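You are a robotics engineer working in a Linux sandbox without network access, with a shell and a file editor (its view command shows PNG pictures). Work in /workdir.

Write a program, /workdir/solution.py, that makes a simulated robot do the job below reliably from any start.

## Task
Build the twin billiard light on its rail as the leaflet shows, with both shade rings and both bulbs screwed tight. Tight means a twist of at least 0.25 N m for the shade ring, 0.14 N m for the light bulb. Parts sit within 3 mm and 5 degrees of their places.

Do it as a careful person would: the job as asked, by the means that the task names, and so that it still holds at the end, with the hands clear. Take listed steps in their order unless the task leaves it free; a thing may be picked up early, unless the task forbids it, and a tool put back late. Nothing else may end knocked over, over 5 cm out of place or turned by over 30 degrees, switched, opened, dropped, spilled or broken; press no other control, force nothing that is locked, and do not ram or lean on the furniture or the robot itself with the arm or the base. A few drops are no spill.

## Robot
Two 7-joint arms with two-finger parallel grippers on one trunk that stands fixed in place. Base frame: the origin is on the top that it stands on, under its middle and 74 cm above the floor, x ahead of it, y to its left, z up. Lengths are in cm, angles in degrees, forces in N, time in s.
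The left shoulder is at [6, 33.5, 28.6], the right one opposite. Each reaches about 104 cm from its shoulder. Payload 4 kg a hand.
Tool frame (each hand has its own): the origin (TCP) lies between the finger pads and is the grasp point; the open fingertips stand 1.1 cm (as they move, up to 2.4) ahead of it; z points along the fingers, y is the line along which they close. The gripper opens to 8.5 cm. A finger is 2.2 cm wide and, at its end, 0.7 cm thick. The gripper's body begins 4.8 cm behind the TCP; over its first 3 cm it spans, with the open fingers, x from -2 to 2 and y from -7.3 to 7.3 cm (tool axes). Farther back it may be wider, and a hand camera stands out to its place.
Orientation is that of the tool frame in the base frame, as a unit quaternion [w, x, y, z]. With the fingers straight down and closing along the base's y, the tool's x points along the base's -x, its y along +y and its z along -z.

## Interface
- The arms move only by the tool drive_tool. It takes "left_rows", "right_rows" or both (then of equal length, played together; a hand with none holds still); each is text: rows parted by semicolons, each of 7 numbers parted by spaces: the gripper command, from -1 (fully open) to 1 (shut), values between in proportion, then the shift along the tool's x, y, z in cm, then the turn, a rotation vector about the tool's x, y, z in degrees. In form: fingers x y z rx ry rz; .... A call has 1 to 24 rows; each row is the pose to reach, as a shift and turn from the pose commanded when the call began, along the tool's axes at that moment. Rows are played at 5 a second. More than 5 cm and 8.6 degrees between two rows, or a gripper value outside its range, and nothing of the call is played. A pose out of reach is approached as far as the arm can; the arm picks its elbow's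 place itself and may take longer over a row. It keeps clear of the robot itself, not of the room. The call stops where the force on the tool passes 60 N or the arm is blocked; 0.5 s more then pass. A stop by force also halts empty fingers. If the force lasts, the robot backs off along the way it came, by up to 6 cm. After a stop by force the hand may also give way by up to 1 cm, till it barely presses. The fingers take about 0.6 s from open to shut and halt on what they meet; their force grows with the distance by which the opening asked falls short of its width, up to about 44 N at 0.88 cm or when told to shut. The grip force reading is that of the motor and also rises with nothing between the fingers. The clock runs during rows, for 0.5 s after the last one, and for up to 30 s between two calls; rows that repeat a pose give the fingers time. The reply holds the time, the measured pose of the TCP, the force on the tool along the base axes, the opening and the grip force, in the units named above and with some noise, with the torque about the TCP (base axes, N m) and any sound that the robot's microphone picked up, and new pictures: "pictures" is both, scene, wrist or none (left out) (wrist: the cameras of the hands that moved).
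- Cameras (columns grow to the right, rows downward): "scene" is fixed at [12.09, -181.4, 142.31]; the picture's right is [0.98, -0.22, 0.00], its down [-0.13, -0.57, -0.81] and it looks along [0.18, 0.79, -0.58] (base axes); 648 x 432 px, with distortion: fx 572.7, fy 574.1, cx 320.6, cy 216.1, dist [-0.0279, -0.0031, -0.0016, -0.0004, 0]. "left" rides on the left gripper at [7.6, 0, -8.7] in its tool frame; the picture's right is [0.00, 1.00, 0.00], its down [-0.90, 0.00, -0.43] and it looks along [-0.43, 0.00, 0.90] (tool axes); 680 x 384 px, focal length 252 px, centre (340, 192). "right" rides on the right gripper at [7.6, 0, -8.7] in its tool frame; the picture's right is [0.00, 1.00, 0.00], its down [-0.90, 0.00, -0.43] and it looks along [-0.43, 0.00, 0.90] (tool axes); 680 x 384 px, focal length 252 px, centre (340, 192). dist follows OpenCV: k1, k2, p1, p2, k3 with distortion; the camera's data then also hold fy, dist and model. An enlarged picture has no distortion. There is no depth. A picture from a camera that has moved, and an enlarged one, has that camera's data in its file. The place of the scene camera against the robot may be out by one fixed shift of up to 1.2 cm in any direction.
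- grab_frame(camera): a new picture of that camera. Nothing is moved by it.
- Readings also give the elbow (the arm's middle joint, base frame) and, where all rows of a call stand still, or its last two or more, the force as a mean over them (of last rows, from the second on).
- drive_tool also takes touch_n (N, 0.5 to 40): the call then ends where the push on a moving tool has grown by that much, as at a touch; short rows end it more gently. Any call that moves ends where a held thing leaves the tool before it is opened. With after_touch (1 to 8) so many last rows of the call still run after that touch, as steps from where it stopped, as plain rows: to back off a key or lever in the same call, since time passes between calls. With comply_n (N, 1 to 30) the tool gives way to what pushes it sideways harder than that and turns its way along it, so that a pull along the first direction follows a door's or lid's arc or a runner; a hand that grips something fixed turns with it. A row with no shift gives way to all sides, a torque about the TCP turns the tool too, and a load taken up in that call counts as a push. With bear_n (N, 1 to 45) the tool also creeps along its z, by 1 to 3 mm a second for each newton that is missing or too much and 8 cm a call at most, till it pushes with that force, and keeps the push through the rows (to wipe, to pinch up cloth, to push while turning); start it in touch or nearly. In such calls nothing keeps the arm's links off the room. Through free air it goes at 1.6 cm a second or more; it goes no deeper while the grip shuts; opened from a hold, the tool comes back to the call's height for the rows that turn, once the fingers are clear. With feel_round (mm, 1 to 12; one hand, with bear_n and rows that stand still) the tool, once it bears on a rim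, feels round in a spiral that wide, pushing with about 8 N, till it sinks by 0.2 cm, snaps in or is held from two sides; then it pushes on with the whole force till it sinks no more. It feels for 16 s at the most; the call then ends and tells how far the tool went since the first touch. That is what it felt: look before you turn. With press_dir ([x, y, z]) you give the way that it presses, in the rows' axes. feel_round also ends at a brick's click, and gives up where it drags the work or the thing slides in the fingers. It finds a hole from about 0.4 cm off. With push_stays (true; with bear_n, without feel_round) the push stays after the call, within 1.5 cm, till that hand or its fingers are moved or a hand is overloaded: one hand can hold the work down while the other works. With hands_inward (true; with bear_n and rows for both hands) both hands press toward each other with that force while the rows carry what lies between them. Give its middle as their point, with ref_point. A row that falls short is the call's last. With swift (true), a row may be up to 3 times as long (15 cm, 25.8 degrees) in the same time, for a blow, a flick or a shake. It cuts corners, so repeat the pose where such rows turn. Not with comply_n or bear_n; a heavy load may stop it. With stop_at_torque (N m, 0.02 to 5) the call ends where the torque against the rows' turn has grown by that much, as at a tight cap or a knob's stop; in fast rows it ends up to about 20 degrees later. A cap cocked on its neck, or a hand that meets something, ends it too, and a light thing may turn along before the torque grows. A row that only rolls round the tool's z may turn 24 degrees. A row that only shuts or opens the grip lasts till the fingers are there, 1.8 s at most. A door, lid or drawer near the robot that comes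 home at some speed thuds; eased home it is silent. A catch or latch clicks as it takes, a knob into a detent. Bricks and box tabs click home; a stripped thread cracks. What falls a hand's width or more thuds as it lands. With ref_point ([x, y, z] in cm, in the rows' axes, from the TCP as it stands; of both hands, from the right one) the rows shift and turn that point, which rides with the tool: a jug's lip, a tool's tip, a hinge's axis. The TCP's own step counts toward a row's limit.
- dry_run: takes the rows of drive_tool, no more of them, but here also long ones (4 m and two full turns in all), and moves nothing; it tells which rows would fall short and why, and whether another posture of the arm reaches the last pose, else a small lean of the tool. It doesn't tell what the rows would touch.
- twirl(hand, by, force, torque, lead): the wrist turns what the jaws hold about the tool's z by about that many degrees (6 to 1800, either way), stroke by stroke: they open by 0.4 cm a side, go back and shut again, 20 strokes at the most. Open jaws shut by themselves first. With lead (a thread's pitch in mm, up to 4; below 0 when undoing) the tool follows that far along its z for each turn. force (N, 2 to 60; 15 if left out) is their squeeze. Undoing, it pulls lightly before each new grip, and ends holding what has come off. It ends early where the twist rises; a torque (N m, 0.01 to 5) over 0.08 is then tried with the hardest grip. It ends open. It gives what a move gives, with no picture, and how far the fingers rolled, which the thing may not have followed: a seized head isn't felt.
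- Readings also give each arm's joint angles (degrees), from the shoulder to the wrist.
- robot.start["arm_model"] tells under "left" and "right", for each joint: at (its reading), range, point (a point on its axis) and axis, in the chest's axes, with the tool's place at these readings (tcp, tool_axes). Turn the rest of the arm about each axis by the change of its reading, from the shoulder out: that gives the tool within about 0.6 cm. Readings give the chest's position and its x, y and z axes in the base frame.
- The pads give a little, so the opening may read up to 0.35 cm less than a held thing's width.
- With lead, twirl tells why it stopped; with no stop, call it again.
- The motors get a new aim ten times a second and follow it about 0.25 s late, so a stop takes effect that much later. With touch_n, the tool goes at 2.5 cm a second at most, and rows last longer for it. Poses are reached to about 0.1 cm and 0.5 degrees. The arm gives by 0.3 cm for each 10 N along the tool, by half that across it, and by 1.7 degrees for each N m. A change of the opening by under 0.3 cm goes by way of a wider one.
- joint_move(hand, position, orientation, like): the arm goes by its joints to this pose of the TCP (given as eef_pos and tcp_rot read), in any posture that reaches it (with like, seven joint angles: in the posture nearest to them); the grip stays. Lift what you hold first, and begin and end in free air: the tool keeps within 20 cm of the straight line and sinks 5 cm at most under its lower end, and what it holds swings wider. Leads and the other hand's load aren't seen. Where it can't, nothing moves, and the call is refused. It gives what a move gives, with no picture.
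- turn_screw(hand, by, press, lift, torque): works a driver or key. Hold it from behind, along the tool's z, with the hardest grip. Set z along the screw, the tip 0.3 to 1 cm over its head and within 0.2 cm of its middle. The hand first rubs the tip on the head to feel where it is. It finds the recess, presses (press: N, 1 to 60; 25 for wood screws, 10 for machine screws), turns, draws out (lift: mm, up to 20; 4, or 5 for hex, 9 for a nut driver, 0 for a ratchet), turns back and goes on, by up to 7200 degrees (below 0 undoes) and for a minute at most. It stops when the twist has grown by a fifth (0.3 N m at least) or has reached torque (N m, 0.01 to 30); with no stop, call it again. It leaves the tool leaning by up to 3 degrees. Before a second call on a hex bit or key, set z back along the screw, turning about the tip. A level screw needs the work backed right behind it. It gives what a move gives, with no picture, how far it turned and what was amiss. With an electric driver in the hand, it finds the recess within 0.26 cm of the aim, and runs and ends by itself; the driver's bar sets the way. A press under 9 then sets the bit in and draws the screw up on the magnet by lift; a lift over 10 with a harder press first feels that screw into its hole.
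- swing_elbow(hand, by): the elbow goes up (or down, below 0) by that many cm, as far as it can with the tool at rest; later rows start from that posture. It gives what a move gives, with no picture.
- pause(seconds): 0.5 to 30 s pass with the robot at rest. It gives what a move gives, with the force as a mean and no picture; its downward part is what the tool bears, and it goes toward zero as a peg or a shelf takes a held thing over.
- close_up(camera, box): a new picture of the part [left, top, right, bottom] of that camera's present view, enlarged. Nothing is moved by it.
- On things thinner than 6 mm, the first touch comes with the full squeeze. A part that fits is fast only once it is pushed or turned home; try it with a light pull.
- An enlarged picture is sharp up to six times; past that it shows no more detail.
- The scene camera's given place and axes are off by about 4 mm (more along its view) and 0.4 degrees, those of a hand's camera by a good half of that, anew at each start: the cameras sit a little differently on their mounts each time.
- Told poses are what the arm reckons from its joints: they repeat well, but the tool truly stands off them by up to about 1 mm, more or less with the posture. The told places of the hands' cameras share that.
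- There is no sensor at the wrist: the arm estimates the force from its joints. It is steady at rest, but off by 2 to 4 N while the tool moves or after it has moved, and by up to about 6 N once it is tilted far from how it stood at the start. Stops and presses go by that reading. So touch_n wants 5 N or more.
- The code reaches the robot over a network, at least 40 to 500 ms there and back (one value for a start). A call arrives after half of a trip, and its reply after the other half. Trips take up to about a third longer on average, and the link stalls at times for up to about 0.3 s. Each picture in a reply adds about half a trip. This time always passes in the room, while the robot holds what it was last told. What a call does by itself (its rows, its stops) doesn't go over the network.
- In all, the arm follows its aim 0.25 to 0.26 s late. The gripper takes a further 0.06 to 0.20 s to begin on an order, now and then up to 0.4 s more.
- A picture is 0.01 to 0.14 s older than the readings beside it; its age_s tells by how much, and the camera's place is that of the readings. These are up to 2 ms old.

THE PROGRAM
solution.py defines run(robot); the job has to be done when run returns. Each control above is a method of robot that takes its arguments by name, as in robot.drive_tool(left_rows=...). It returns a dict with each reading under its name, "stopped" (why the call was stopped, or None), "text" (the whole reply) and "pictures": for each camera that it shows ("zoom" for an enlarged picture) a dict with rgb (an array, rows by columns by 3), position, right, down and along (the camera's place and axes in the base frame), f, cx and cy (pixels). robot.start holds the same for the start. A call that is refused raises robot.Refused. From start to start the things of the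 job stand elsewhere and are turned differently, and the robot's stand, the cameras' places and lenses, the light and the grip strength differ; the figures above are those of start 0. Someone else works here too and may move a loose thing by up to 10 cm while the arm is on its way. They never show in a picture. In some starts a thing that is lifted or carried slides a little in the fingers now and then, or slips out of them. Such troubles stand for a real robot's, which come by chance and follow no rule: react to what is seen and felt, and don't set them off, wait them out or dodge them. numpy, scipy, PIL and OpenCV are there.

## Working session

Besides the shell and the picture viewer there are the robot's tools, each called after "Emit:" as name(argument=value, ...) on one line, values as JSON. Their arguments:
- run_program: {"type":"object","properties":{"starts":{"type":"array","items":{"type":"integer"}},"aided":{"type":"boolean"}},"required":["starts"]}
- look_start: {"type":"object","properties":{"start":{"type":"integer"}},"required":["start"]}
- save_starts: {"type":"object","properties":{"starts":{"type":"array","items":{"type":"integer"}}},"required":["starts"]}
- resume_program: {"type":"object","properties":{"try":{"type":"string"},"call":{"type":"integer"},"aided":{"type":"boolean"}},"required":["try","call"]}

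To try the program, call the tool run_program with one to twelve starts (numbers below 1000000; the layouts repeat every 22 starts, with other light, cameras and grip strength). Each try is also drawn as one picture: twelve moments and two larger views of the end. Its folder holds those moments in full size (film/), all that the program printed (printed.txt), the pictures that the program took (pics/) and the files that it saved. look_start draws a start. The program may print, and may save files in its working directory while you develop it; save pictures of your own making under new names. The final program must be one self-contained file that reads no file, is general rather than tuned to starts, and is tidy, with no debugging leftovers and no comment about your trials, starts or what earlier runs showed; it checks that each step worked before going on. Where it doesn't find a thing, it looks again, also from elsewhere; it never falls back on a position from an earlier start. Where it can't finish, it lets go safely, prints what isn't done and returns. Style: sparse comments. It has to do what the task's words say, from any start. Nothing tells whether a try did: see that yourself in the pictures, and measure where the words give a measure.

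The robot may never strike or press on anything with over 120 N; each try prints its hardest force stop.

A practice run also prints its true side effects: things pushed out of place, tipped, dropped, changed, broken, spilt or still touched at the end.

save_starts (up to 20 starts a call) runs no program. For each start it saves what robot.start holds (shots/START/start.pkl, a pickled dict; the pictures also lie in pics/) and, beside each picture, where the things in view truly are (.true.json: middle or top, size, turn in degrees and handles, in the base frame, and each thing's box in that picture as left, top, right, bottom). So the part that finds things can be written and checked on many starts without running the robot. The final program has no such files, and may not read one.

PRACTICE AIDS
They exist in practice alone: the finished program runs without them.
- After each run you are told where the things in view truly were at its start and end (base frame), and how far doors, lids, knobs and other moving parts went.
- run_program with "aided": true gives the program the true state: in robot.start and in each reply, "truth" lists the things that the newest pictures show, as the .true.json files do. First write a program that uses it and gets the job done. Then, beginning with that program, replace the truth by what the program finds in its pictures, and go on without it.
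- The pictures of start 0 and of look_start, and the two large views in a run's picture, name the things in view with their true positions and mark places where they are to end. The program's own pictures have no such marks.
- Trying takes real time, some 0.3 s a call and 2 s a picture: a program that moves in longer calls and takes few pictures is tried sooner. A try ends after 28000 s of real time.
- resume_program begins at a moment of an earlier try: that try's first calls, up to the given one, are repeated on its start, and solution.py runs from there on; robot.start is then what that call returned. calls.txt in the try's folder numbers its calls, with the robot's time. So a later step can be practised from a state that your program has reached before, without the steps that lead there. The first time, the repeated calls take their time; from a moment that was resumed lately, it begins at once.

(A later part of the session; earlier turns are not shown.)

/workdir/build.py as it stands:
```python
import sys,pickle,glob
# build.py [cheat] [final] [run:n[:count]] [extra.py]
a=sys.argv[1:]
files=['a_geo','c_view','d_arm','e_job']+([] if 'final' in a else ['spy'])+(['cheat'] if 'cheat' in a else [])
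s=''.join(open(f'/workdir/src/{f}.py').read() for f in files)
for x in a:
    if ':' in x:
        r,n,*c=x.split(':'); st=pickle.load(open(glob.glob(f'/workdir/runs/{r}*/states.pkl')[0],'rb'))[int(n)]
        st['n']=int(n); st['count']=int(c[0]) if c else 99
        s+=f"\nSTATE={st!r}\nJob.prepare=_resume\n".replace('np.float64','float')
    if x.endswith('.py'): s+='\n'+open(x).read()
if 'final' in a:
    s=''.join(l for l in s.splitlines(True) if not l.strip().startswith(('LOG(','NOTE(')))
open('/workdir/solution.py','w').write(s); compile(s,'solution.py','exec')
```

```bash
cd /workdir && sed -n 331,800p src/e_job.py
```

```text
        if score < GOOD_MATCH - 0.05:
            raise Trouble(f"the {part.kind} doesn't show on its socket")
        if part.kind == "bulb":
            # The cap is hidden in the socket, so the globe tells the lean.
            axis = unit(found.middle - level(socket.foot, SOCKET_TOP - 1))
            found = Thing("bulb", found.middle - GLOBE_HEIGHT * axis, axis)
        part.move_to(found)

    # Handling

    def reach_for(self, part, socket):
        """Brings open fingers round the part, wherever it is by now."""
        for _ in range(5):
            arm, grasp = self.choose(part, socket)
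            self.use(arm)
            planned, R = part.middle, grasp.R
            arm.opening = opening_for(grasp.width)
            above = grasp.p + grasp.entry
            self.travel(level(above, max(above[2] + 2, 13)), R)
            self.glance([t for t, _ in self.todo if t is not part and t.kind == "shade" and apart(t.foot, planned) < 25])
            if not self.confirm(part, 1.0):
                self.glance([part])
            for shift, back in ((0.8, grasp.entry), (0.5, 0 * UP)):
                if norm(part.middle - planned) > 1.5:
                    break
                p, aimed = grasp.p + part.middle - planned, part.middle
                arm.touch(p + back, R, step=1.0)
                if not self.confirm(part, shift):
                    arm.move((p + grasp.entry, R), step=1.5)
                    raise Trouble(f"the {part.kind} isn't where it was")
            else:
                if norm(arm.p - p) < 0.35 and norm(part.middle - aimed) < 0.3:
                    return grasp._replace(p=p + part.middle - aimed)
                arm.move((p + grasp.entry, R), step=1.5)
        raise Trouble(f"the fingers don't get round the {part.kind}")

    def pick(self, part, socket):
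        grasp = self.reach_for(part, socket)
        arm, p, R = self.arm, grasp.p, grasp.R
        tips = p[2] + (hand_points(grasp.width) @ R[2]).min()
        if tilt(part.axis) < 0.01 and 0 < tips - part.foot[2] < 0.1 and arm.touch(p - 0.4 * UP, R, step=0.1):
            p = level(p, arm.p[2] + 0.05 + finger_reach(grasp.width) - finger_reach(arm.gap))
        arm.settle(p, R)
        arm.fingers(grasp.width - 0.6 if part.kind == "bulb" else 0.0)
        if not 0.3 * grasp.width < arm.gap < grasp.width + 0.5:
            arm.fingers(opening_for(grasp.width))
            arm.move((p + grasp.entry, R), step=1.5)
            raise Trouble(f"the fingers missed the {part.kind}")
        self.hold = Hold(arm, part, grasp._replace(p=arm.p))
        if part.kind == "gasket" and grasp.width > 3:
            # Rubber squashes as it comes free, so it has to clear its peg briskly.
            arm.go((arm.p + 3.4 * UP, R), step=3.5)
        else:
            arm.move((arm.p + 3 * UP, R), step=1.0)
        if norm(grasp.entry) > 6:
            arm.move((p + grasp.entry, R), step=1.5)
        if not self.hold.is_firm():
            raise Trouble(f"the {part.kind} has left the fingers")

    def release(self, opening, back):
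        self.hold.follow()
        self.hold = None
        self.arm.fingers(opening)
        self.arm.move((self.arm.p + back, self.arm.R), step=1.5)

    def free_spot(self, part):
        middle, along, across = self.bench.rail()
        spots = np.array([middle + u * along + v * across for u in range(-38, 39) for v in range(-4, 18)])
        room = self.bench.distance(spots + np.array([2.5, 7, 14])[:, None, None] * UP, [part]).min(0)
        cost = 4 * np.maximum(part.shape.radius + 3 - room, 0) + 0.2 * norm((spots - part.middle) * FLAT, axis=1)
        return spots[np.argmin(cost + np.maximum(norm((spots - self.arm.kin.shoulder) * FLAT, axis=1) - 65, 0) / 4)]

    def lay_down(self):
        """Sets the held part on a free spot of the board, upright if the grip allows."""
        arm, part, grasp = self.arm, self.hold.follow(), self.hold.grasp
        spot = self.free_spot(part) + BOARD_TOP * UP
        T = self.placing(arm, part, grasp._replace(p=arm.p, R=arm.R), spot + 2.5 * UP, [])[1]
        if T is None or part.kind == "bulb":
            angle = (arm.outward(spot) - bearing(-part.axis) + 180) % 360 - 180
            T = next(T for T in (turn(UP, s * angle) for s in (1, 0.75, 0.5, 0.25, 0))
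                     if arm.may_face(spot, T @ arm.R) or np.allclose(T, np.eye(3)))
        R = T @ arm.R
        body = np.vstack([(part.outline() - arm.p) @ T.T, hand_points(arm.gap) @ R.T])
        p = level(spot - T @ (part.middle - arm.p), BOARD_TOP + 0.1 - body[:, 2].min())
        self.travel(p + 3.5 * UP, R)
        arm.touch(p, R)
        self.release(opening_for(grasp.width) + 0.4, 4 * UP)
        part.foot = part.foot + (BOARD_TOP - part.outline()[:, 2].min()) * UP
        self.bench.level_off(part)

    def upright_over(self, socket, height):
        """The pose that holds the part upright over the socket, its underside at `height`."""
        R = righting(self.arm.R @ self.hold.axis) @ self.arm.R
        return level(socket.foot, height) - R @ self.hold.foot, R

    def approach(self, socket):
        """Carries the part to where the camera sees the socket past it, or through a shade's hole."""
        arm, hold = self.arm, self.hold
        part = hold.follow()
        T = self.seating(arm, part, hold.grasp._replace(p=arm.p, R=arm.R), socket)[1]
        if T is None:
            raise Trouble(f"the {part.kind} sits too far askew in the fingers")
        R = T @ arm.R
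        sight = R @ (hold.foot - arm.lens["position"])
        for _ in range(3):
            aimed = socket.foot
            aside = 1.9 * sight * FLAT / sight[2] if part.kind == "shade" else -4.5 * unit(R[:, 0] * FLAT)
            self.travel(level(aimed, SOCKET_TOP + (1.6 if part.kind == "shade" else 2.5)) + aside - R @ hold.foot, R)
            seen = self.sight_socket(socket, hold.follow().circle(1.9, 0.1, 24) if part.kind == "shade" else None)
            if not seen:
                self.travel(arm.p + 7 * UP + (12 * unit(R @ hold.foot * FLAT) if part.kind == "shade" else aside), R)
                if not self.sight_socket(socket):
                    break
            elif apart(socket.foot, aimed) < 0.6:
                return
        raise Trouble("the socket doesn't show")

    def put_on(self, socket):
        arm, part = self.arm, self.hold.part
        depth, enough = INSERTION[part.kind]
        self.sight_held()
        for attempt in range(3):
            self.approach(socket)
            arm.move(self.upright_over(socket, SOCKET_TOP + 1.6), step=2)
            for height in (1.6, 0.5, 0.5, 0.5):
                arm.settle(*self.upright_over(socket, SOCKET_TOP + height))
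                if self.sight_held() < 0.12 and height < 1:
                    break
            p, R = self.upright_over(socket, SOCKET_TOP + 0.4)
            arm.settle(p, R)
            bottom = p + (depth - SOCKET_TOP - 0.4) * UP
            arm.touch(bottom, R, step=0.25 if part.kind == "collar" else 0.15)
            if self.hold.follow().foot[2] > enough and attempt:
                arm.play([np.zeros(6)] * 2, bear_n=8, feel_round=4, press_dir=(-UP @ arm.R).round(3).tolist())
                arm.touch(level(arm.p, bottom[2]), R, step=0.2)
            LOG("put", part.kind, self.hold.follow().foot)
            if self.hold.follow().foot[2] < enough:
                opening = 1.8 if part.kind == "gasket" else opening_for(self.hold.grasp.width)
                return self.release(opening, -4.5 * R[:, 2] if part.kind == "shade" else 3 * UP)
            arm.move((p + 1.2 * UP, R), step=1.0)
        raise Trouble(f"the {part.kind} doesn't go on its socket")

    def press_home(self, part, socket):
        """Pushes a part down the socket with a fingertip on its high side and one on its low side."""
        arm = self.arm
        arm.opening = 4.4
        outward = arm.outward(socket.foot)
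        R, reach = tool_axes(outward + (bearing(part.axis) - outward) % 180 - 90), finger_reach(arm.opening)
        thickness = 0.2 if part.kind == "shade" else part.shape.height
        above = level(socket.foot, max(SOCKET_TOP, part.foot[2] + thickness + 1) + reach + 0.3)
        self.travel(above + UP, R)
        arm.settle(above, R)
        arm.touch(level(socket.foot, part.shape.seat + thickness + reach - 0.1), R, step=0.2)
        arm.move((above, R), step=1.5)
        part.move_to(Thing(part.kind, level(socket.foot, part.shape.seat)))

    def screw(self, part, socket, undo=False):
        """Turns a ring or bulb that stands on its thread; true once it has taken the torque twice."""
        arm, thread, pinch = self.arm, THREADS[part.kind], PINCHES[part.kind][0]
        p, R = pinch_pose(pinch, arm.outward(socket.foot), 0)
        p = p + level(socket.foot, part.foot[2] + 0.15)
        arm.opening = opening_for(pinch.width)
        self.travel(p + 4 * UP, R)
        if arm.touch(p, R, step=1.0) and arm.p[2] > p[2] + 0.3:
            raise Trouble(f"the fingers don't get round the {part.kind}")
        arm.settle(p, R)
        stops = 0
        if undo:
            arm.take(self.robot.twirl(hand=arm.side, by=-720, lead=-thread.lead, torque=2 * thread.torque))
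        for _ in range(0 if undo else 4):
            stopped = arm.take(self.robot.twirl(hand=arm.side, by=120 if stops else 1800, lead=thread.lead,
                                                torque=thread.torque))
            stops = stops + 1 if stopped and "twist" in stopped else 0
            if stops == 2 or (stopped and not stops):
                break
        arm.fingers(opening_for(pinch.width) + 0.6)
        arm.move((arm.p + 4.5 * UP, arm.R), step=1.5)
        return stops == 2

    def let_go(self):
        """Frees the working hand after trouble, setting what it still holds back where it was."""
        arm, hold = self.arm, self.hold
        if hold and hold.is_firm():
            try:
                self.travel(hold.grasp.p + 3 * UP, hold.grasp.R)
            except Trouble:
                pass
            arm.touch(level(arm.p, hold.grasp.p[2]), arm.R)
            self.release(opening_for(hold.grasp.width), hold.grasp.entry)
        elif hold:
            part, self.hold = hold.follow(), None
            part.move_to(Thing(part.kind, level(part.middle, BOARD_TOP)))
        arm.touch(arm.p + 3 * UP, arm.R, step=1.0)

    # The job

    def advance(self, part, socket, nudges):
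        """Takes a part one step nearer to its place; true when it is there."""
        seat, thread = part.shape.seat, THREADS.get(part.kind)
        started = apart(part.foot, socket.foot) < 0.6 and part.foot[2] < SOCKET_TOP + 0.1
        if not started or tilt(part.axis) > (6 if thread else 30) or nudges.pop(0):
            self.pick(part, socket)
            if self.hold.grasp.relay:
                return self.lay_down()
            self.put_on(socket)
            self.inspect(part, socket, thread.start if thread else seat)
            tight = not thread
        elif thread:
            tight = self.screw(part, socket)
            self.inspect(part, socket, seat)
            if tight and part.foot[2] > seat + 0.35:
                self.screw(part, socket, undo=True)
                self.inspect(part, socket, thread.start)
                return False
        else:
            self.press_home(part, socket)
            self.inspect(part, socket, seat)
            tight = True
        return tight and norm(part.foot - level(socket.foot, seat)) < 0.35 and tilt(part.axis) < 4

    def fit(self, part, socket):
        nudges = [k % 3 == 2 for k in range(12)]
        for _ in range(12):
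            try:
                if self.advance(part, socket, nudges):
                    return
            except (Trouble, self.robot.Refused) as trouble:
                print(f"Looking again: {trouble}")
                LOG("TROUBLE", trouble)
                self.let_go()
                self.search(part)
        raise Lost(f"the {part.kind} doesn't come to sit right")

    def prepare(self):
        for arm in self.arms:
            arm.go((level(arm.p, max(arm.p[2], 38)), arm.R))
        for arm in self.arms:
            self.arm = arm
            try:
                arm.reposture(*arm.rest_pose())
            except self.robot.Refused:
                self.park()
        self.bench = self.survey()
        sockets, todo = list(self.bench.sockets), []
        for socket in sockets:
            self.calibrate(socket)
        for kind in ORDER:
            sockets.reverse()
            pair = [t for t in self.bench.parts if t.kind == kind]
            todo += zip(sorted(pair, key=lambda t: t.foot @ (sockets[1].foot - sockets[0].foot)), sockets)
        self.todo = todo

    def build(self):
        self.prepare()
        while self.todo:
            self.fit(*self.todo[0])
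            self.todo.pop(0)


def run(robot):
    job = Job(robot)
    try:
        job.build()
    except (Trouble, Lost, robot.Refused) as trouble:
        print(f"Giving up: {trouble}")
    try:
        job.let_go()
        job.park()
    except (Trouble, robot.Refused) as trouble:
        print(f"The hand stays short of its rest: {trouble}")
    left = [part.kind for part, _ in job.todo]
    print("Not fitted: " + ", ".join(left) if left else "The light is built; both rings and both bulbs are tight.")
```

```bash
cd /workdir && python build.py && cat lg data.py sub.py mont.py && ls runs | tail -8
```

```text
#!/bin/bash
# lg run pattern before after
grep -m${5:-1} -B${3:-3} -A${4:-8} -- "$2" /workdir/runs/$1/log.txt | sed 's/drive //; s/  */ /g; s/\[ /[/g; s/stopped in //; s/; the commanded pose is now the measured one//; s/array//g' | cut -c1-${W:-230}
import pickle,glob,json,sys,os,numpy as np
from PIL import Image
NAMES = {'ribbed lamp collar': 'collar', 'shade gasket': 'gasket', 'lamp shade': 'shade', 'brass washer': 'washer', 'shade ring': 'ring', 'light bulb': 'bulb'}
np.set_printoptions(precision=2,suppress=True,linewidth=200)
def lib():
    import types
    m=types.ModuleType('S'); sys.modules['S']=m
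    m.LOG=lambda *a:None; m.ERR=lambda t:''; m.NOTE=lambda *a,**k:None
    for f in ('a_geo','c_view','d_arm','e_job'): exec(compile(open(f'/workdir/src/{f}.py').read(),f'/workdir/src/{f}.py','exec'),m.__dict__)
    return m
def notes(run):
    d=glob.glob(f'/workdir/runs/{run}')[0]
    N=pickle.load(open(d+'/notes.pkl','rb'))
    J=[(f,json.load(open(f))) for f in sorted(glob.glob(d+'/pics/*.json'),key=lambda f:int(os.path.basename(f).split('_')[0]))]
    i=0
    for n in N:
        if not n['pic']: continue
        for k in range(i,len(J)):
            j=J[k][1]
            if j['f']==n['pic']['f'] and j['cx']==n['pic']['cx'] and j['cy']==n['pic']['cy'] and np.allclose(j['position'],n['pic']['position']):
                n['file']=J[k][0][:-5]+'.png'; i=k; break
    return N
def pic(n): return dict(n['pic'],rgb=np.array(Image.open(n['file']).convert('RGB')))
def true(truth,kind):
    out=[]
    for t in truth:
        if NAMES.get(t['name'])==kind: out.append((np.array(t['centre'],float),t.get('tilt',0)))
    if kind=='socket': out=[(np.array([37.85,-4.61,7.7]),0),(np.array([55.53,13.06,7.7]),0)]
    return out

def job(S,state):
    st=pickle.load(open('/workdir/shots/0/start.pkl','rb'))
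    class R:
        start=st
        def grab_frame(s,camera): return st
    j=S.Job(R())
    T=[S.Thing(k,np.array(f),np.array(a)) for k,f,a in state['things']]
    j.bench=b=S.Bench(T[:2],T[2:14]); b.holders=T[14:]; b.front=np.array(state['front'])
    j.todo=[(T[i],T[k]) for i,k in state['todo']]; j.arm=j.arms[state['arm']]
    return j
def view(S,n):
    v=S.View(pic(n),n['mount']); S.hide_hand(v,n['p'],n['R'],n['gap']); return v
def draw(S,v,things):
    import cv2
    im=v.picture['rgb'].copy(); im[v.clear==0]//=2
    for t,c in zip(things,((0,255,0),(255,0,255),(0,200,255),(255,255,0))):
        P,_,sh,_=S.contours(t.kind,t.foot[None],t.axis[None],v.eye,40)
        for u in v.project(P[sh]): cv2.circle(im,tuple(int(x) for x in u.round()),1 if v.f>400 else 0,c,-1)
    return im
def sub(f,a,b):
    f='/workdir/src/'+f
    s=open(f).read(); assert s.count(a)==1,(f,a,s.count(a)); open(f,'w').write(s.replace(a,b))
import sys
from PIL import Image
def mont(files,out,cols=3,scale=1.0):
    ims=[Image.open(f).convert('RGB') if isinstance(f,str) else Image.fromarray(f) for f in files]
    w=int(max(i.width for i in ims)*scale);h=int(max(i.height for i in ims)*scale)
    rows=(len(ims)+cols-1)//cols
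    W=Image.new('RGB',(w*cols,h*rows))
    for k,i in enumerate(ims):
        if scale!=1: i=i.resize((int(i.width*scale),int(i.height*scale)),Image.LANCZOS)
        W.paste(i,(w*(k%cols),h*(k//cols)))
    W.save(out)
if __name__=='__main__':
    mont(sys.argv[4:],sys.argv[1],int(sys.argv[2]),float(sys.argv[3]))
017_start2
017_start4
018_start1
018_start4
018_start5
018_start6
019_start7
020_start8
```

Emit:
run_program(starts=[1,9], aided=true)

```text
start 1: the program ran to its end; ended at 504 s after 299 calls; force stops 0; side effects: none; picture: runs/021_start1/film.png
truly, at the start (base frame, cm): ribbed lamp collar middle [49.1, -17.3, 3.6], turned 135.0 degrees; shade gasket middle [42.8, -23.7, 4.4], turned 135.0 degrees; lamp shade middle [21.6, -20.2, 4.7], turned 135.0 degrees; brass washer middle [36.4, -30.1, 4.3], turned 135.0 degrees; ribbed lamp collar middle [68.2, 1.8, 3.6], turned 135.0 degrees; shade gasket middle [74.6, 8.1, 4.4], turned 135.0 degrees; lamp shade middle [71.1, 29.3, 4.7], turned 135.0 degrees; brass washer middle [81.0, 14.5, 4.3], turned 135.0 degrees; shade ring middle [30.1, -36.4, 2.4], turned 135.0 degrees; light bulb middle [55.9, -10.6, 6.0], turned 135.0 degrees; shade ring middle [87.3, 20.9, 2.4], turned 135.0 degrees; light bulb middle [61.5, -5.0, 6.0], turned 135.0 degrees; light rail middle [46.7, 4.2, 6.2], turned 45.0 degrees; billiard light leaflet middle [36.9, 33.2, 13.3], turned 41.0 degrees; lamp work board middle [50.6, 0.4, 2.3], turned 45.0 degrees
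truly, at the end (base frame, cm): ribbed lamp collar middle [37.9, -4.5, 6.6], turned 150.0 degrees; shade gasket middle [37.8, -4.6, 8.8], turned 133.0 degrees; lamp shade middle [21.9, -20.0, 4.7], turned 132.0 degrees; brass washer middle [36.4, -30.0, 4.3], turned 135.0 degrees; ribbed lamp collar middle [55.6, 13.1, 6.6], turned 120.0 degrees; lamp shade middle [55.5, 13.1, 12.0], turned 137.0 degrees; brass washer middle [80.9, 14.5, 4.3], turned 135.0 degrees; shade ring middle [30.0, -36.4, 2.4], turned 135.0 degrees; light bulb middle [55.8, -10.6, 6.0], turned 135.0 degrees; shade ring middle [87.3, 20.9, 2.4], turned 135.0 degrees; light bulb middle [61.5, -4.9, 6.0], turned 135.0 degrees; billiard light leaflet middle [36.9, 33.2, 13.3], turned 41.0 degrees; teal t-shirt middle [43.8, 67.7, 3.5], its own corners (two of the hem, then the upper outer ends) [[46.4, 73.7, 0.1], [46.1, 66.8, 0.1], [35.6, 61.0, 0.1], [39.4, 68.8, 0.1]], the middle of its top edge [41.2, 68.1, 7.7], 17% lying open
Looking again: the socket doesn't show
Giving up: the right arm stopped: it fell short
Not fitted: shade, washer, washer, ring, ring, bulb, bulb

start 9: the program ran to its end; ended at 408 s after 263 calls; force stops 0; side effects: none; picture: runs/021_start9/film.png
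truly, at the start (base frame, cm): ribbed lamp collar middle [49.1, -17.3, 3.6], turned 135.0 degrees; shade gasket middle [42.8, -23.7, 4.4], turned 135.0 degrees; lamp shade middle [21.6, -20.2, 4.7], turned 135.0 degrees; brass washer middle [36.4, -30.1, 4.3], turned 135.0 degrees; ribbed lamp collar middle [68.2, 1.8, 3.6], turned 135.0 degrees; shade gasket middle [74.6, 8.1, 4.4], turned 135.0 degrees; lamp shade middle [71.1, 29.3, 4.7], turned 135.0 degrees; brass washer middle [81.0, 14.5, 4.3], turned 135.0 degrees; shade ring middle [30.1, -36.4, 2.4], turned 135.0 degrees; light bulb middle [55.9, -10.6, 6.0], turned 135.0 degrees; shade ring middle [87.3, 20.9, 2.4], turned 135.0 degrees; light bulb middle [61.5, -5.0, 6.0], turned 135.0 degrees; light rail middle [46.7, 4.2, 6.2], turned 45.0 degrees; billiard light leaflet middle [30.7, 28.6, 13.3], turned 56.0 degrees; lamp work board middle [50.6, 0.4, 2.3], turned 45.0 degrees
truly, at the end (base frame, cm): ribbed lamp collar middle [37.8, -4.5, 6.6], turned 135.0 degrees; shade gasket middle [37.8, -4.7, 8.8], turned 153.0 degrees; lamp shade middle [21.6, -20.1, 4.7], turned 135.0 degrees; brass washer middle [36.4, -30.0, 4.3], turned 135.0 degrees; ribbed lamp collar middle [55.6, 13.1, 6.6], turned 121.0 degrees; shade gasket middle [55.4, 13.0, 8.8], turned 135.0 degrees; lamp shade middle [71.1, 23.3, 4.7], turned 138.0 degrees; brass washer middle [80.9, 14.5, 4.3], turned 135.0 degrees; shade ring middle [30.0, -36.4, 2.4], turned 135.0 degrees; light bulb middle [55.8, -10.6, 6.0], turned 135.0 degrees; shade ring middle [87.3, 20.8, 2.4], turned 135.0 degrees; light bulb middle [61.5, -5.0, 6.0], turned 135.0 degrees; billiard light leaflet middle [30.7, 28.6, 13.3], turned 56.0 degrees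; teal t-shirt middle [43.8, 67.7, 3.5], its own corners (two of the hem, then the upper outer ends) [[46.4, 73.7, 0.1], [46.1, 66.8, 0.1], [35.6, 61.0, 0.1], [39.4, 68.8, 0.1]], the middle of its top edge [41.2, 68.1, 7.7], 17% lying open
Looking again: the socket doesn't show
Giving up: the left arm stopped: it fell short
Not fitted: shade, shade, washer, washer, ring, ring, bulb, bulb
```

```bash
cd /workdir; for r in 021_start1 021_start9; do echo == $r; grep -v '^  ' runs/$r/log.txt | sed 's/  */ /g; s/\[ /[/g' | cut -c1-200; done
```

```text
== 021_start1
survey socket [([38.0, -4.7], 0.65), ([37.9, -4.7], 0.58), ([55.5, 12.9], 0.55), ([55.7, 12.7], 0.54)]
survey collar [([68.1, 1.9], 0.69), ([49.0, -17.6], 0.62), ([31.3, -33.6], 0.42), ([38.5, 26.0], 0.35)]
survey gasket [([74.5, 7.8], 0.69), ([43.0, -23.6], 0.69)]
survey shade [([21.8, -20.2], 0.67), ([71.1, 29.3], 0.64), ([37.7, 27.8], 0.21), ([30.6, 19.0], 0.2)]
survey washer [([80.8, 14.5], 0.75), ([36.4, -29.9], 0.68)]
survey ring [([87.2, 20.8], 0.72), ([30.1, -36.5], 0.63), ([68.7, 2.0], 0.53), ([48.6, -18.4], 0.52)]
survey bulb [([61.5, -5.1], 0.71), ([56.0, -10.7], 0.62), ([50.0, -16.1], 0.32), ([37.1, 26.0], 0.3)]
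calibrated right [-0.08 0.04 -0.47 0.05 -0.03 0. 37.88 -4.56 10.7 ] 0.4
calibrated left [0. 0.02 -0.34 0.06 0.02 -0.22 55.53 13.1 10.68] 1.0
FIT 49 collar 1
choose collar left 1.5 [68. 1.9 5.56] yaw 0 z [0.17 0. -0.98] 5.8 False [29. 60. 0. 56. 6. 55. -32.]
confirm collar [0.08 -0.09 0. ] 0.91 ERR [0.03 0.01 0. ] tilt 0/0
confirm collar [0. -0.01 0. ] 0.91 ERR [0.03 0. 0. ] tilt 0/0
confirm collar [0.01 0. 0. ] 0.87 ERR [0.05 0. 0. ] tilt 0/0
held collar [-0.06 0.08 -0.04] 0.9 0.4 slid [-0.06 0.08 -0.05] 0.9 0.4 0.001 ERR [0.01 0.08 -0.04] tilt 0/0
socket [0.02 0. -0. ] 0.85
held collar [0.06 -0.01 0.05] 0.88 0.3 slid [0.07 -0.01 0.05] 0.88 0.3 0.001 ERR [0.05 0.05 0.01] tilt 0/0
held collar [-0.07 -0.01 -0.05] 0.89 0.4 slid [-0.07 -0.01 -0.04] 0.89 0.5 0.001 ERR [-0.02 -0.02 -0. ] tilt 0/0
put collar [55.54 13.07 4.69]
socket [-0.03 0.01 -0. ] 0.88
inspect collar [0.04 0. -0.02] 0.86 askew [0.02 0.01 0.04] 0 0.86 -0.004 ERR [-0.04 0.02 -0.02] tilt 0/0
FIT 83 collar 0
choose collar right 0.1 [49. -17.57 5.4 ] yaw 30 z [0. 0. -1.] 5.8 False [20. 39. 0. 103. -0. 38. 10.]
confirm collar [0.18 0.26 0. ] 0.91 ERR [0.08 -0.01 0. ] tilt 0/0
confirm collar [-0.01 0.02 0. ] 0.91 ERR [0.07 0.01 0. ] tilt 0/0
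confirm collar [-0.03 -0.03 0. ] 0.9 ERR [0.04 -0.02 0. ] tilt 0/0
held collar [0.01 0.04 -0.01] 0.93 0.7 slid [0.01 0.04 -0.01] 0.93 0.7 0.001 ERR [0.03 0.05 0.04] tilt 1/1
socket [0.03 0.02 -0. ] 0.89
held collar [0.01 -0.03 0.04] 0.91 0.2 slid [0.03 0. 0.07] 0.92 0.5 -0.002 ERR [0.01 -0.03 0.04] tilt 0/0
held collar [0.03 0.04 -0. ] 0.92 0.5 slid [0.02 0.04 -0.01] 0.92 0.5 -0.003 ERR [0.01 0.05 0.05] tilt 1/0
put collar [37.9 -4.47 4.71]
socket [-0.04 -0.03 -0. ] 0.89
inspect collar [0.05 0.06 0.03] 0.87 askew [0.06 0.07 0.03] 0 0.87 -0.001 ERR [0.02 -0.01 0.03] tilt 0/0
FIT 115 gasket 0
choose gasket right 18.6 [43. -23.58 4.05] yaw 15 z [0. 0. -1.] 5.8 True [14. 35. 0. 118. -0. 27. 1.]
confirm gasket [-0.17 -0.09 0. ] 0.95 ERR [0.03 0.03 -0.05] tilt 0/0
confirm gasket [-0.02 0.01 0. ] 0.93 ERR [0.01 0.04 -0.05] tilt 0/0
confirm gasket [-0.01 0.01 0. ] 0.93 ERR [0.01 0.04 -0.05] tilt 0/0
choose gasket right 0.1 [46.51 -17.61 4.17] yaw 30 z [0. 0. -1.] 1.1 False [21. 39. 0. 108. -0. 33. 9.]
confirm gasket [0.04 0.07 0. ] 0.95 ERR [0.05 0.03 -0.05] tilt 0/0
confirm gasket [-0.03 -0. 0. ] 0.93 ERR [0.01 0.03 -0.05] tilt 0/0
confirm gasket [0.03 0. 0. ] 0.95 ERR [0.05 0.03 -0.05] tilt 0/0
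held gasket [0.09 0.14 0.04] 0.86 0.7 slid [0.06 0.14 0.02] 0.88 1.6 0.006 ERR [-0. 0.02 0.02] tilt 1/1
socket [0.01 -0. -0. ] 0.91
held gasket [-0.02 -0.05 -0.1 ] 0.84 0.3 slid [0. -0.07 -0.04] 0.88 0.9 0.014 ERR [0.02 0.05 -0.07] tilt 0/0
held gasket [0.05 0.01 0.11] 0.86 0.3 slid [0.03 0. 0.11] 0.89 1.7 0.021 ERR [0.04 0. -0.05] tilt 0/1
held gasket [-0.02 0.03 0.03] 0.87 0.3 slid [-0.06 0.02 -0.04] 0.88 1.2 0.006 ERR [0.04 -0.01 0.09] tilt 0/0
put gasket [37.87 -4.52 10.73]
socket [-0.02 -0.02 -0. ] 0.89
inspect gasket [0.03 -0.02 0.05] 0.9 askew [0.04 -0.01 0.09] 1 0.91 -0.001 ERR [0.1 -0.01 -0. ] tilt 0/0
FIT 169 gasket 1
choose gasket left 20.9 [74.51 7.79 4.27] yaw -15 z [0.25 -0.07 -0.97] 5.8 True [21. 62. 0. 55. 2. 48. -7.]
confirm gasket [0.09 0.37 0. ] 0.95 ERR [-0.02 0.07 -0.05] tilt 0/0
confirm gasket [0. -0.01 0. ] 0.94 ERR [-0.01 0.07 -0.05] tilt 0/0
confirm gasket [0.03 -0. 0. ] 0.91 ERR [0.02 0.06 -0.05] tilt 0/0
choose gasket left 0.3 [65.33 7.85 4.17] yaw -30 z [0. 0. -1.] 1.1 False [23. 60. 0. 57. -0. 63. 7.]
confirm gasket [0.07 -0.1 0. ] 0.94 ERR [0. 0.03 -0.05] tilt 0/0
confirm gasket [0.04 0.03 0. ] 0.92 ERR [0.04 0.06 -0.05] tilt 0/0
confirm gasket [0.01 -0.02 0. ] 0.95 ERR [0.05 0.04 -0.05] tilt 0/0
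held gasket [0.03 0.07 -0.02] 0.86 0.4 slid [-0.01 0.11 -0.06] 0.88 2.6 0.011 ERR [0.03 0.05 -0. ] tilt 0/1
socket [0.02 -0.01 -0. ] 0.84
held gasket [-0. -0.01 -0.01] 0.84 0.2 slid [-0.03 0.01 -0.03] 0.86 1.2 0.01 ERR [0.06 0.05 -0.06] tilt 0/0
held gasket [-0.01 0.01 0.06] 0.85 0.2 slid [-0.02 0.02 0.03] 0.87 1.6 0.015 ERR [0.05 0.03 -0.01] tilt 0/0
put gasket [55.55 13.1 10.7 ]
socket [-0.01 -0. -0. ] 0.88
inspect gasket [0.01 -0.02 0.09] 0.91 askew [0.02 -0.03 0.08] 1 0.9 -0.002 ERR [0.04 -0.01 0.04] tilt 0/0
FIT 218 shade 1
choose shade left 1.9 [66.64 21.5 6.45] yaw -30 z [0.3 0.53 -0.79] 0.27 False [28. 56. 0. 76. 46. 57. -28.]
confirm shade [-0.11 0.08 0. ] 0.77 ERR [-0.07 0.07 0. ] tilt 0/0
confirm shade [0.03 0.03 0. ] 0.78 ERR [-0.04 0.1 0. ] tilt 0/0
confirm shade [-0. -0. 0.] 0.78 ERR [-0.04 0.1 0. ] tilt 0/0
held shade [-0.23 0.16 0.01] 0.78 1.5 slid [-0.21 0.15 0. ] 0.77 1.6 -0.007 ERR [-0. 0.03 0.03] tilt 1/1
socket [0.26 0.05 -0. ] 0.58
held shade [0.01 -0.06 -0.01] 0.77 0.0 slid [0.01 -0.07 -0.01] 0.77 0.0 -0.003 ERR [0.05 0.05 -0.07] tilt 0/0
held shade [-0.02 -0.02 0.03] 0.75 0.1 slid [-0.02 -0.02 0.03] 0.75 0.1 -0.002 ERR [-0.01 0.09 0.05] tilt 0/0
put shade [55.82 13.11 10.55]
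socket [-0.27 -0.03 -0. ] 0.67
held shade [0.01 0.03 0.01] 0.77 0.0 slid [0.01 0.03 0.02] 0.77 0.0 0.0 ERR [0. 0.06 0.01] tilt 0/0
held shade [0.01 -0. 0. ] 0.75 0.2 slid [0.01 -0.01 0.01] 0.75 0.2 -0.0 ERR [0.03 0.05 0.03] tilt 0/0
put shade [55.49 13.14 9. ]
socket [0.01 -0.01 -0. ] 0.87
inspect shade [-0.04 0.03 0.01] 0.72 askew [-0.03 0.03 0.01] 0 0.72 0.001 ERR [-0.01 0.03 0.01] tilt 0/0
FIT 265 shade 0
choose shade right 0.9 [26.28 -28.03 6.45] yaw 30 z [-0.3 0.53 -0.79] 0.27 False [-21. 38. 0. 131. -32. 47. 80.]
confirm shade [-0.16 0.07 0. ] 0.75 ERR [0.01 0.04 0. ] tilt 0/0
confirm shade [-0.02 0.01 0. ] 0.75 ERR [-0.01 0.05 0. ] tilt 0/0
confirm shade [0.03 -0.01 0. ] 0.75 ERR [0.03 0.04 0. ] tilt 0/0
held shade [0.29 0.14 -0.07] 0.77 1.1 slid [0.28 0.14 -0.07] 0.77 1.1 -0.001 ERR [0.01 0.06 -0.01] tilt 1/1
socket [0.22 0.34 -0. ] 0.48
socket [0.03 -0.03 -0. ] 0.87
socket [0.34 0.14 -0. ] 0.52
socket [-0.02 -0.04 -0. ] 0.87
socket [0.03 0.04 -0. ] 0.48
socket [0.03 0.03 -0. ] 0.86
TROUBLE the socket doesn't show
== 021_start9
survey socket [([38.0, -4.7], 0.64), ([37.9, -4.8], 0.61), ([55.6, 12.7], 0.5), ([41.2, -25.7], 0.19)]
survey collar [([49.0, -17.5], 0.69), ([68.1, 1.8], 0.64), ([31.2, -33.9], 0.43), ([33.5, 22.4], 0.3)]
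survey gasket [([74.5, 8.0], 0.73), ([42.6, -23.9], 0.72)]
survey shade [([21.7, -20.4], 0.69), ([71.0, 29.5], 0.63), ([29.6, 16.9], 0.26), ([36.8, 28.1], 0.2)]
survey washer [([80.9, 14.6], 0.79), ([36.3, -30.2], 0.74)]
survey ring [([29.6, -36.6], 0.69), ([87.2, 20.9], 0.67), ([68.8, 2.0], 0.56), ([48.5, -18.6], 0.51)]
survey bulb [([61.5, -5.1], 0.75), ([55.9, -10.8], 0.68), ([28.3, 12.8], 0.28), ([49.2, -16.2], 0.28)]
calibrated right [-0.15 0.08 -0.25 0.08 -0.09 -0.01 37.81 -4.59 10.69] 0.8
calibrated left [0.11 -0.14 0.33 0.23 0.02 -0.02 55.54 13.03 10.71] 0.5
FIT 48 collar 1
choose collar left 1.5 [67.93 1.79 5.56] yaw 0 z [0.17 0. -0.98] 5.8 False [29. 60. 0. 56. 6. 55. -32.]
confirm collar [0.17 -0.06 0. ] 0.93 ERR [0.05 -0.07 0. ] tilt 0/0
confirm collar [-0.02 -0.01 0. ] 0.93 ERR [0.03 -0.09 0. ] tilt 0/0
confirm collar [-0.03 0. 0. ] 0.9 ERR [0.01 -0.09 0. ] tilt 0/0
held collar [0.05 0.03 0.09] 0.86 0.3 slid [0.03 0.04 0.07] 0.85 0.4 0.008 ERR [-0.01 -0.05 0.12] tilt 0/0
socket [0. -0.01 -0. ] 0.88
held collar [0.03 -0. -0.03] 0.9 0.7 slid [0.02 -0. -0.03] 0.9 0.8 0.0 ERR [0.04 -0.04 0.05] tilt 1/1
held collar [-0.02 0.02 0.01] 0.91 0.4 slid [-0.02 0.02 0.01] 0.91 0.4 -0.002 ERR [0.04 -0.1 -0.03] tilt 0/0
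put collar [55.6 13.05 4.75]
socket [-0.01 0.03 -0. ] 0.9
inspect collar [0.04 0.03 0.02] 0.88 askew [0.06 0.02 0.03] 0 0.88 0.001 ERR [-0.02 -0.02 0.02] tilt 0/0
FIT 81 collar 0
choose collar right 0.1 [48.97 -17.51 5.4 ] yaw 30 z [0. 0. -1.] 5.8 False [20. 39. 0. 103. -0. 38. 10.]
confirm collar [0.14 0.19 0. ] 0.9 ERR [0.01 -0.02 0. ] tilt 0/0
confirm collar [-0.01 -0.01 0. ] 0.91 ERR [-0. -0.03 0. ] tilt 0/0
confirm collar [-0.01 0.01 0. ] 0.9 ERR [-0.01 -0.03 0. ] tilt 0/0
held collar [0.04 0.12 0.02] 0.92 0.7 slid [0.05 0.12 0.02] 0.92 0.7 -0.004 ERR [-0.04 -0.02 0.02] tilt 1/1
socket [-0.01 0.01 -0. ] 0.91
held collar [-0.01 -0.01 -0. ] 0.8 0.4 slid [-0.03 -0. -0.01] 0.79 0.4 -0.004 ERR [-0.09 0.03 0.01] tilt 0/0
held collar [0. -0.03 0.02] 0.86 0.5 slid [0. -0.04 0.01] 0.86 0.4 -0.001 ERR [-0.08 -0.04 -0.03] tilt 1/0
put collar [37.75 -4.54 4.73]
socket [0. -0.02 -0. ] 0.88
inspect collar [-0.05 0.05 -0.03] 0.88 askew [-0.53 -0.89 0.7 ] 17 0.78 -0.047 ERR [-0.04 -0.04 -0.03] tilt 0/0
FIT 114 gasket 0
choose gasket right 18.6 [42.63 -23.9 4.05] yaw 15 z [0. 0. -1.] 5.8 True [14. 35. 0. 119. -0. 26. 1.]
confirm gasket [0.14 0.22 0. ] 0.95 ERR [-0.03 0.02 -0.05] tilt 0/0
confirm gasket [0. -0.01 0. ] 0.93 ERR [-0.03 0.01 -0.05] tilt 0/0
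confirm gasket [-0.03 0.01 0. ] 0.93 ERR [-0.06 0.02 -0.05] tilt 0/0
choose gasket right 0.1 [44.72 -14.18 4.17] yaw 30 z [0. 0. -1.] 1.1 False [26. 38. 0. 109. -0. 33. 4.]
confirm gasket [0.01 0. 0. ] 0.95 ERR [0.02 0.04 -0.05] tilt 0/0
confirm gasket [-0.04 -0.01 0. ] 0.93 ERR [-0.01 0.04 -0.05] tilt 0/0
confirm gasket [0.02 -0. 0. ] 0.96 ERR [0.01 0.03 -0.05] tilt 0/0
held gasket [-0.23 0.04 0.01] 0.85 0.3 slid [-0.22 0.02 -0.01] 0.85 0.9 -0.003 ERR [-0.05 -0.06 -0.04] tilt 0/0
socket [-0.02 0.01 -0. ] 0.89
held gasket [0.04 -0.03 0.04] 0.87 0.3 slid [0.03 -0.02 0.03] 0.86 0.5 -0.004 ERR [0. -0.04 0.01] tilt 0/1
held gasket [0.01 -0.11 -0.08] 0.87 0.3 slid [0. -0.11 -0.07] 0.87 0.9 0.001 ERR [-0.01 -0.05 -0.03] tilt 0/0
held gasket [-0.02 0.08 0.02] 0.86 0.3 slid [-0.02 0.1 0.05] 0.87 0.7 0.001 ERR [-0.04 -0.04 0.01] tilt 0/0
put gasket [37.82 -4.54 10.61]
socket [0. -0.04 -0. ] 0.9
inspect gasket [-0.14 -0.05 0.4 ] 0.76 askew [-0. -0. 1.4] 18 0.95 0.133 ERR [-0.15 -0.06 -0.95] tilt 0/15
socket [0.01 0.03 -0. ] 0.88
inspect gasket [0.01 -0.05 0.07] 0.91 askew [0. -0.09 0.02] 1 0.89 0.0 ERR [0.01 0.07 0.02] tilt 0/0
FIT 173 gasket 1
choose gasket left 20.9 [74.49 8. 4.27] yaw -15 z [0.25 -0.07 -0.97] 5.8 True [21. 62. 0. 56. 2. 48. -7.]
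confirm gasket [0.15 0.05 0. ] 0.95 ERR [0.02 -0.04 -0.05] tilt 0/0
confirm gasket [-0.02 0.05 0. ] 0.94 ERR [-0. 0.01 -0.05] tilt 0/0
confirm gasket [-0.01 -0.03 0. ] 0.93 ERR [-0.01 -0.02 -0.05] tilt 0/0
choose gasket left 0.3 [66.4 10. 4.17] yaw -15 z [0. 0. -1.] 1.1 False [21. 60. 0. 56. -0. 63. -6.]
confirm gasket [0.14 0.05 0. ] 0.95 ERR [0.02 -0.07 -0.05] tilt 0/0
confirm gasket [0.02 0.01 0. ] 0.94 ERR [0.03 -0.06 -0.05] tilt 0/0
confirm gasket [0.01 -0. 0. ] 0.96 ERR [0.04 -0.07 -0.05] tilt 0/0
held gasket [0.01 -0.1 -0.06] 0.87 0.6 slid [-0.05 -0.11 -0.16] 0.86 2.4 0.002 ERR [-0.02 -0.03 -0.05] tilt 1/1
socket [0.01 -0.04 -0. ] 0.9
held gasket [0.01 -0.01 0.04] 0.87 0.5 slid [-0.03 -0.03 0.04] 0.88 1.2 0.014 ERR [-0.04 -0.09 -0.07] tilt 0/0
held gasket [-0.02 -0. 0.01] 0.88 0.3 slid [-0.05 -0.02 0.02] 0.88 1.7 0.001 ERR [-0.04 -0.11 -0.06] tilt 0/0
put gasket [55.57 12.97 10.68]
socket [0.01 0.02 -0. ] 0.9
inspect gasket [-0.09 -0.04 0.04] 0.91 askew [-0.09 -0.04 0. ] 0 0.9 -0.004 ERR [0.07 -0.02 -0.01] tilt 0/0
FIT 224 shade 1
choose shade left 1.9 [66.51 21.74 6.45] yaw -30 z [0.3 0.53 -0.79] 0.27 False [28. 56. 0. 76. 47. 57. -28.]
confirm shade [0.11 -0.21 0. ] 0.8 ERR [0.02 0.02 0. ] tilt 0/0
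confirm shade [-0. -0.01 0. ] 0.82 ERR [0.02 0.01 0. ] tilt 0/0
confirm shade [0.01 0.04 0. ] 0.79 ERR [0.03 0.05 0. ] tilt 0/0
held shade [-0.17 0.02 0.04] 0.77 1.8 slid [-0.17 0.03 0.03] 0.77 1.7 -0.001 ERR [0.05 -0.02 -0.03] tilt 2/2
socket [0.16 0.29 -0. ] 0.53
socket [-0.03 -0. -0. ] 0.89
socket [0.5 0.03 -0. ] 0.44
socket [0. 0. -0.] 0.88
socket [0.18 0.24 -0. ] 0.46
socket [-0.02 0.02 -0. ] 0.88
TROUBLE the socket doesn't show
```

```bash
cd /workdir; W=260 ./lg 021_start1 TROUBLE 12 14; W=260 ./lg 021_start9 TROUBLE 2 14
```

```text
socket [0.22 0.34 -0. ] 0.48
 282 t469 r [38.73 -3.38 24.2 ] q [18 25 1 100 -40 70 33] F [-1 0 1] g 0.28 37.1 ('shade', (34.7, 4.5, 22.4), 0) IN [0.37 -5.91 6.82]
socket [0.03 -0.03 -0. ] 0.87
 284 t472 r [44.15 -14.02 17.15] q [7 35 6 98 -38 71 49] F [-2 0 -1] g 0.28 37.7 ('shade', (40.1, -6.1, 15.3), 0) IN [0.39 -5.94 6.86]
 285 close ('shade', (40.1, -6.0, 15.3), 0)
socket [0.34 0.14 -0. ] 0.52
 286 t475 r [38.62 -3.33 24.17] q [18 25 2 100 -40 70 33] F [-2 1 0] g 0.28 37.0 ('shade', (34.5, 4.6, 22.4), 0) IN [0.41 -5.98 6.86]
socket [-0.02 -0.04 -0. ] 0.87
 288 t478 r [44.07 -14.14 17.14] q [7 35 6 98 -38 72 49] F [1 0 1] g 0.28 37.1 ('shade', (40.0, -6.2, 15.3), 0) IN [0.39 -5.95 6.88]
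socket [0.03 0.04 -0. ] 0.48
 290 t481 r [38.58 -3.43 24.13] q [19 25 2 100 -40 70 33] F [-2 0 -3] g 0.28 36.3 ('shade', (34.4, 4.5, 22.3), 0) IN [0.35 -6.02 6.88]
socket [0.03 0.03 -0. ] 0.86
TROUBLE the socket doesn't show
 292 t487 r [26.06 -27.93 9.54] q [-13 32 11 131 -33 55 82] F [-1 0 1] g 0.28 36.8 ('shade', (21.9, -20.0, 7.8), 1) IN [0.41 -6.02 6.84]
 293 t489 r [26.09 -27.92 6.53] q [-14 38 9 132 -36 50 86] F [-2 0 2] g 0.28 37.4 
 294 t491 r [26.08 -27.92 6.52] q [-14 38 9 132 -36 50 87] F [-2 -1 2] g 3.0 0.1 ('shade', (21.9, -20.0, 4.7), 0)
 295 t492 r [27.38 -30.33 10.11] q [-15 33 12 127 -30 59 82] F [-2 -1 0] g 3.0 0.1 
 296 t494 r [27.43 -30.34 13.12] q [-13 28 14 126 -28 64 79] F [-3 0 1] g 3.0 0.2 
 297 t498 r [24.2 -25.02 16.89] q [-32 0 -14 146 -36 46 48] F [-2 0 0] g 8.51 0.1 
 298 t500 r [24.21 -25.02 19.89] q [-32 -6 -12 142 -33 55 45] F [-2 1 -1] g 8.51 0.0 
 299 t504 r [46.83 -42.22 37.82] q [-23 16 -15 76 4 90 -3] F [-2 1 3] g 8.51 0.0 
 249 close ('shade', (61.1, 20.9, 22.3), 0)
socket [-0.02 0.02 -0. ] 0.88
TROUBLE the socket doesn't show
 250 t374 l [66.72 21.55 9.45] q [38 54 20 75 27 53 -14] F [3 0 -2] g 0.32 33.2 ('shade', (70.8, 29.4, 7.7), 1) IN [-0.36 -5.96 6.76]
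 251 t376 l [66.73 21.52 6.5 ] q [39 57 20 76 27 51 -16] F [4 -2 1] g 0.32 33.1 ('shade', (70.8, 29.4, 4.8), 1) IN [-0.37 -5.99 6.75]
 252 t377 l [66.73 21.52 6.52] q [38 57 20 76 27 50 -16] F [4 -2 1] g 3.01 0.1 ('shade', (70.8, 29.4, 4.7), 0)
 253 t378 l [65.31 19.19 10.08] q [41 54 20 76 27 55 -15] F [3 0 -1] g 3.01 0.1 
 254 t380 l [65.29 19.11 13.06] q [41 51 19 74 27 58 -14] F [3 0 -1] g 3.01 0.1 
 255 t384 l [71.31 35.58 24.23] q [-12 57 -23 30 10 95 94] F [1 1 -3] g 8.51 0.1 ('shade', (71.1, 23.3, 4.7), 0)
 257 t390 l [70.56 26.07 24.25] q [14 46 11 49 0 79 -51] F [1 1 -1] g 8.51 0.1 
 258 t392 l [70.48 23.03 24.16] q [18 55 20 32 -6 95 -94] F [2 1 0] g 8.51 0.1 
 260 t401 l [70.57 24.54 24.43] q [8 70 -76 1 76 116 6] F [-1 1 0] g 8.51 0.1 
 261 t402 l [70.54 24.54 24.78] q [8 69 -75 1 76 117 6] F [1 2 -1] g 8.51 0.0 
 262 t405 l [47.3 42.36 38. ] q [-56 38 -88 74 39 102 -34] F [0 2 -1] g 8.51 0.0 
 263 t408 swing l [47.34 42.38 38. ] q [-35 18 -32 75 10 90 -8] F [0 2 0] g 8.51 0.0 
```

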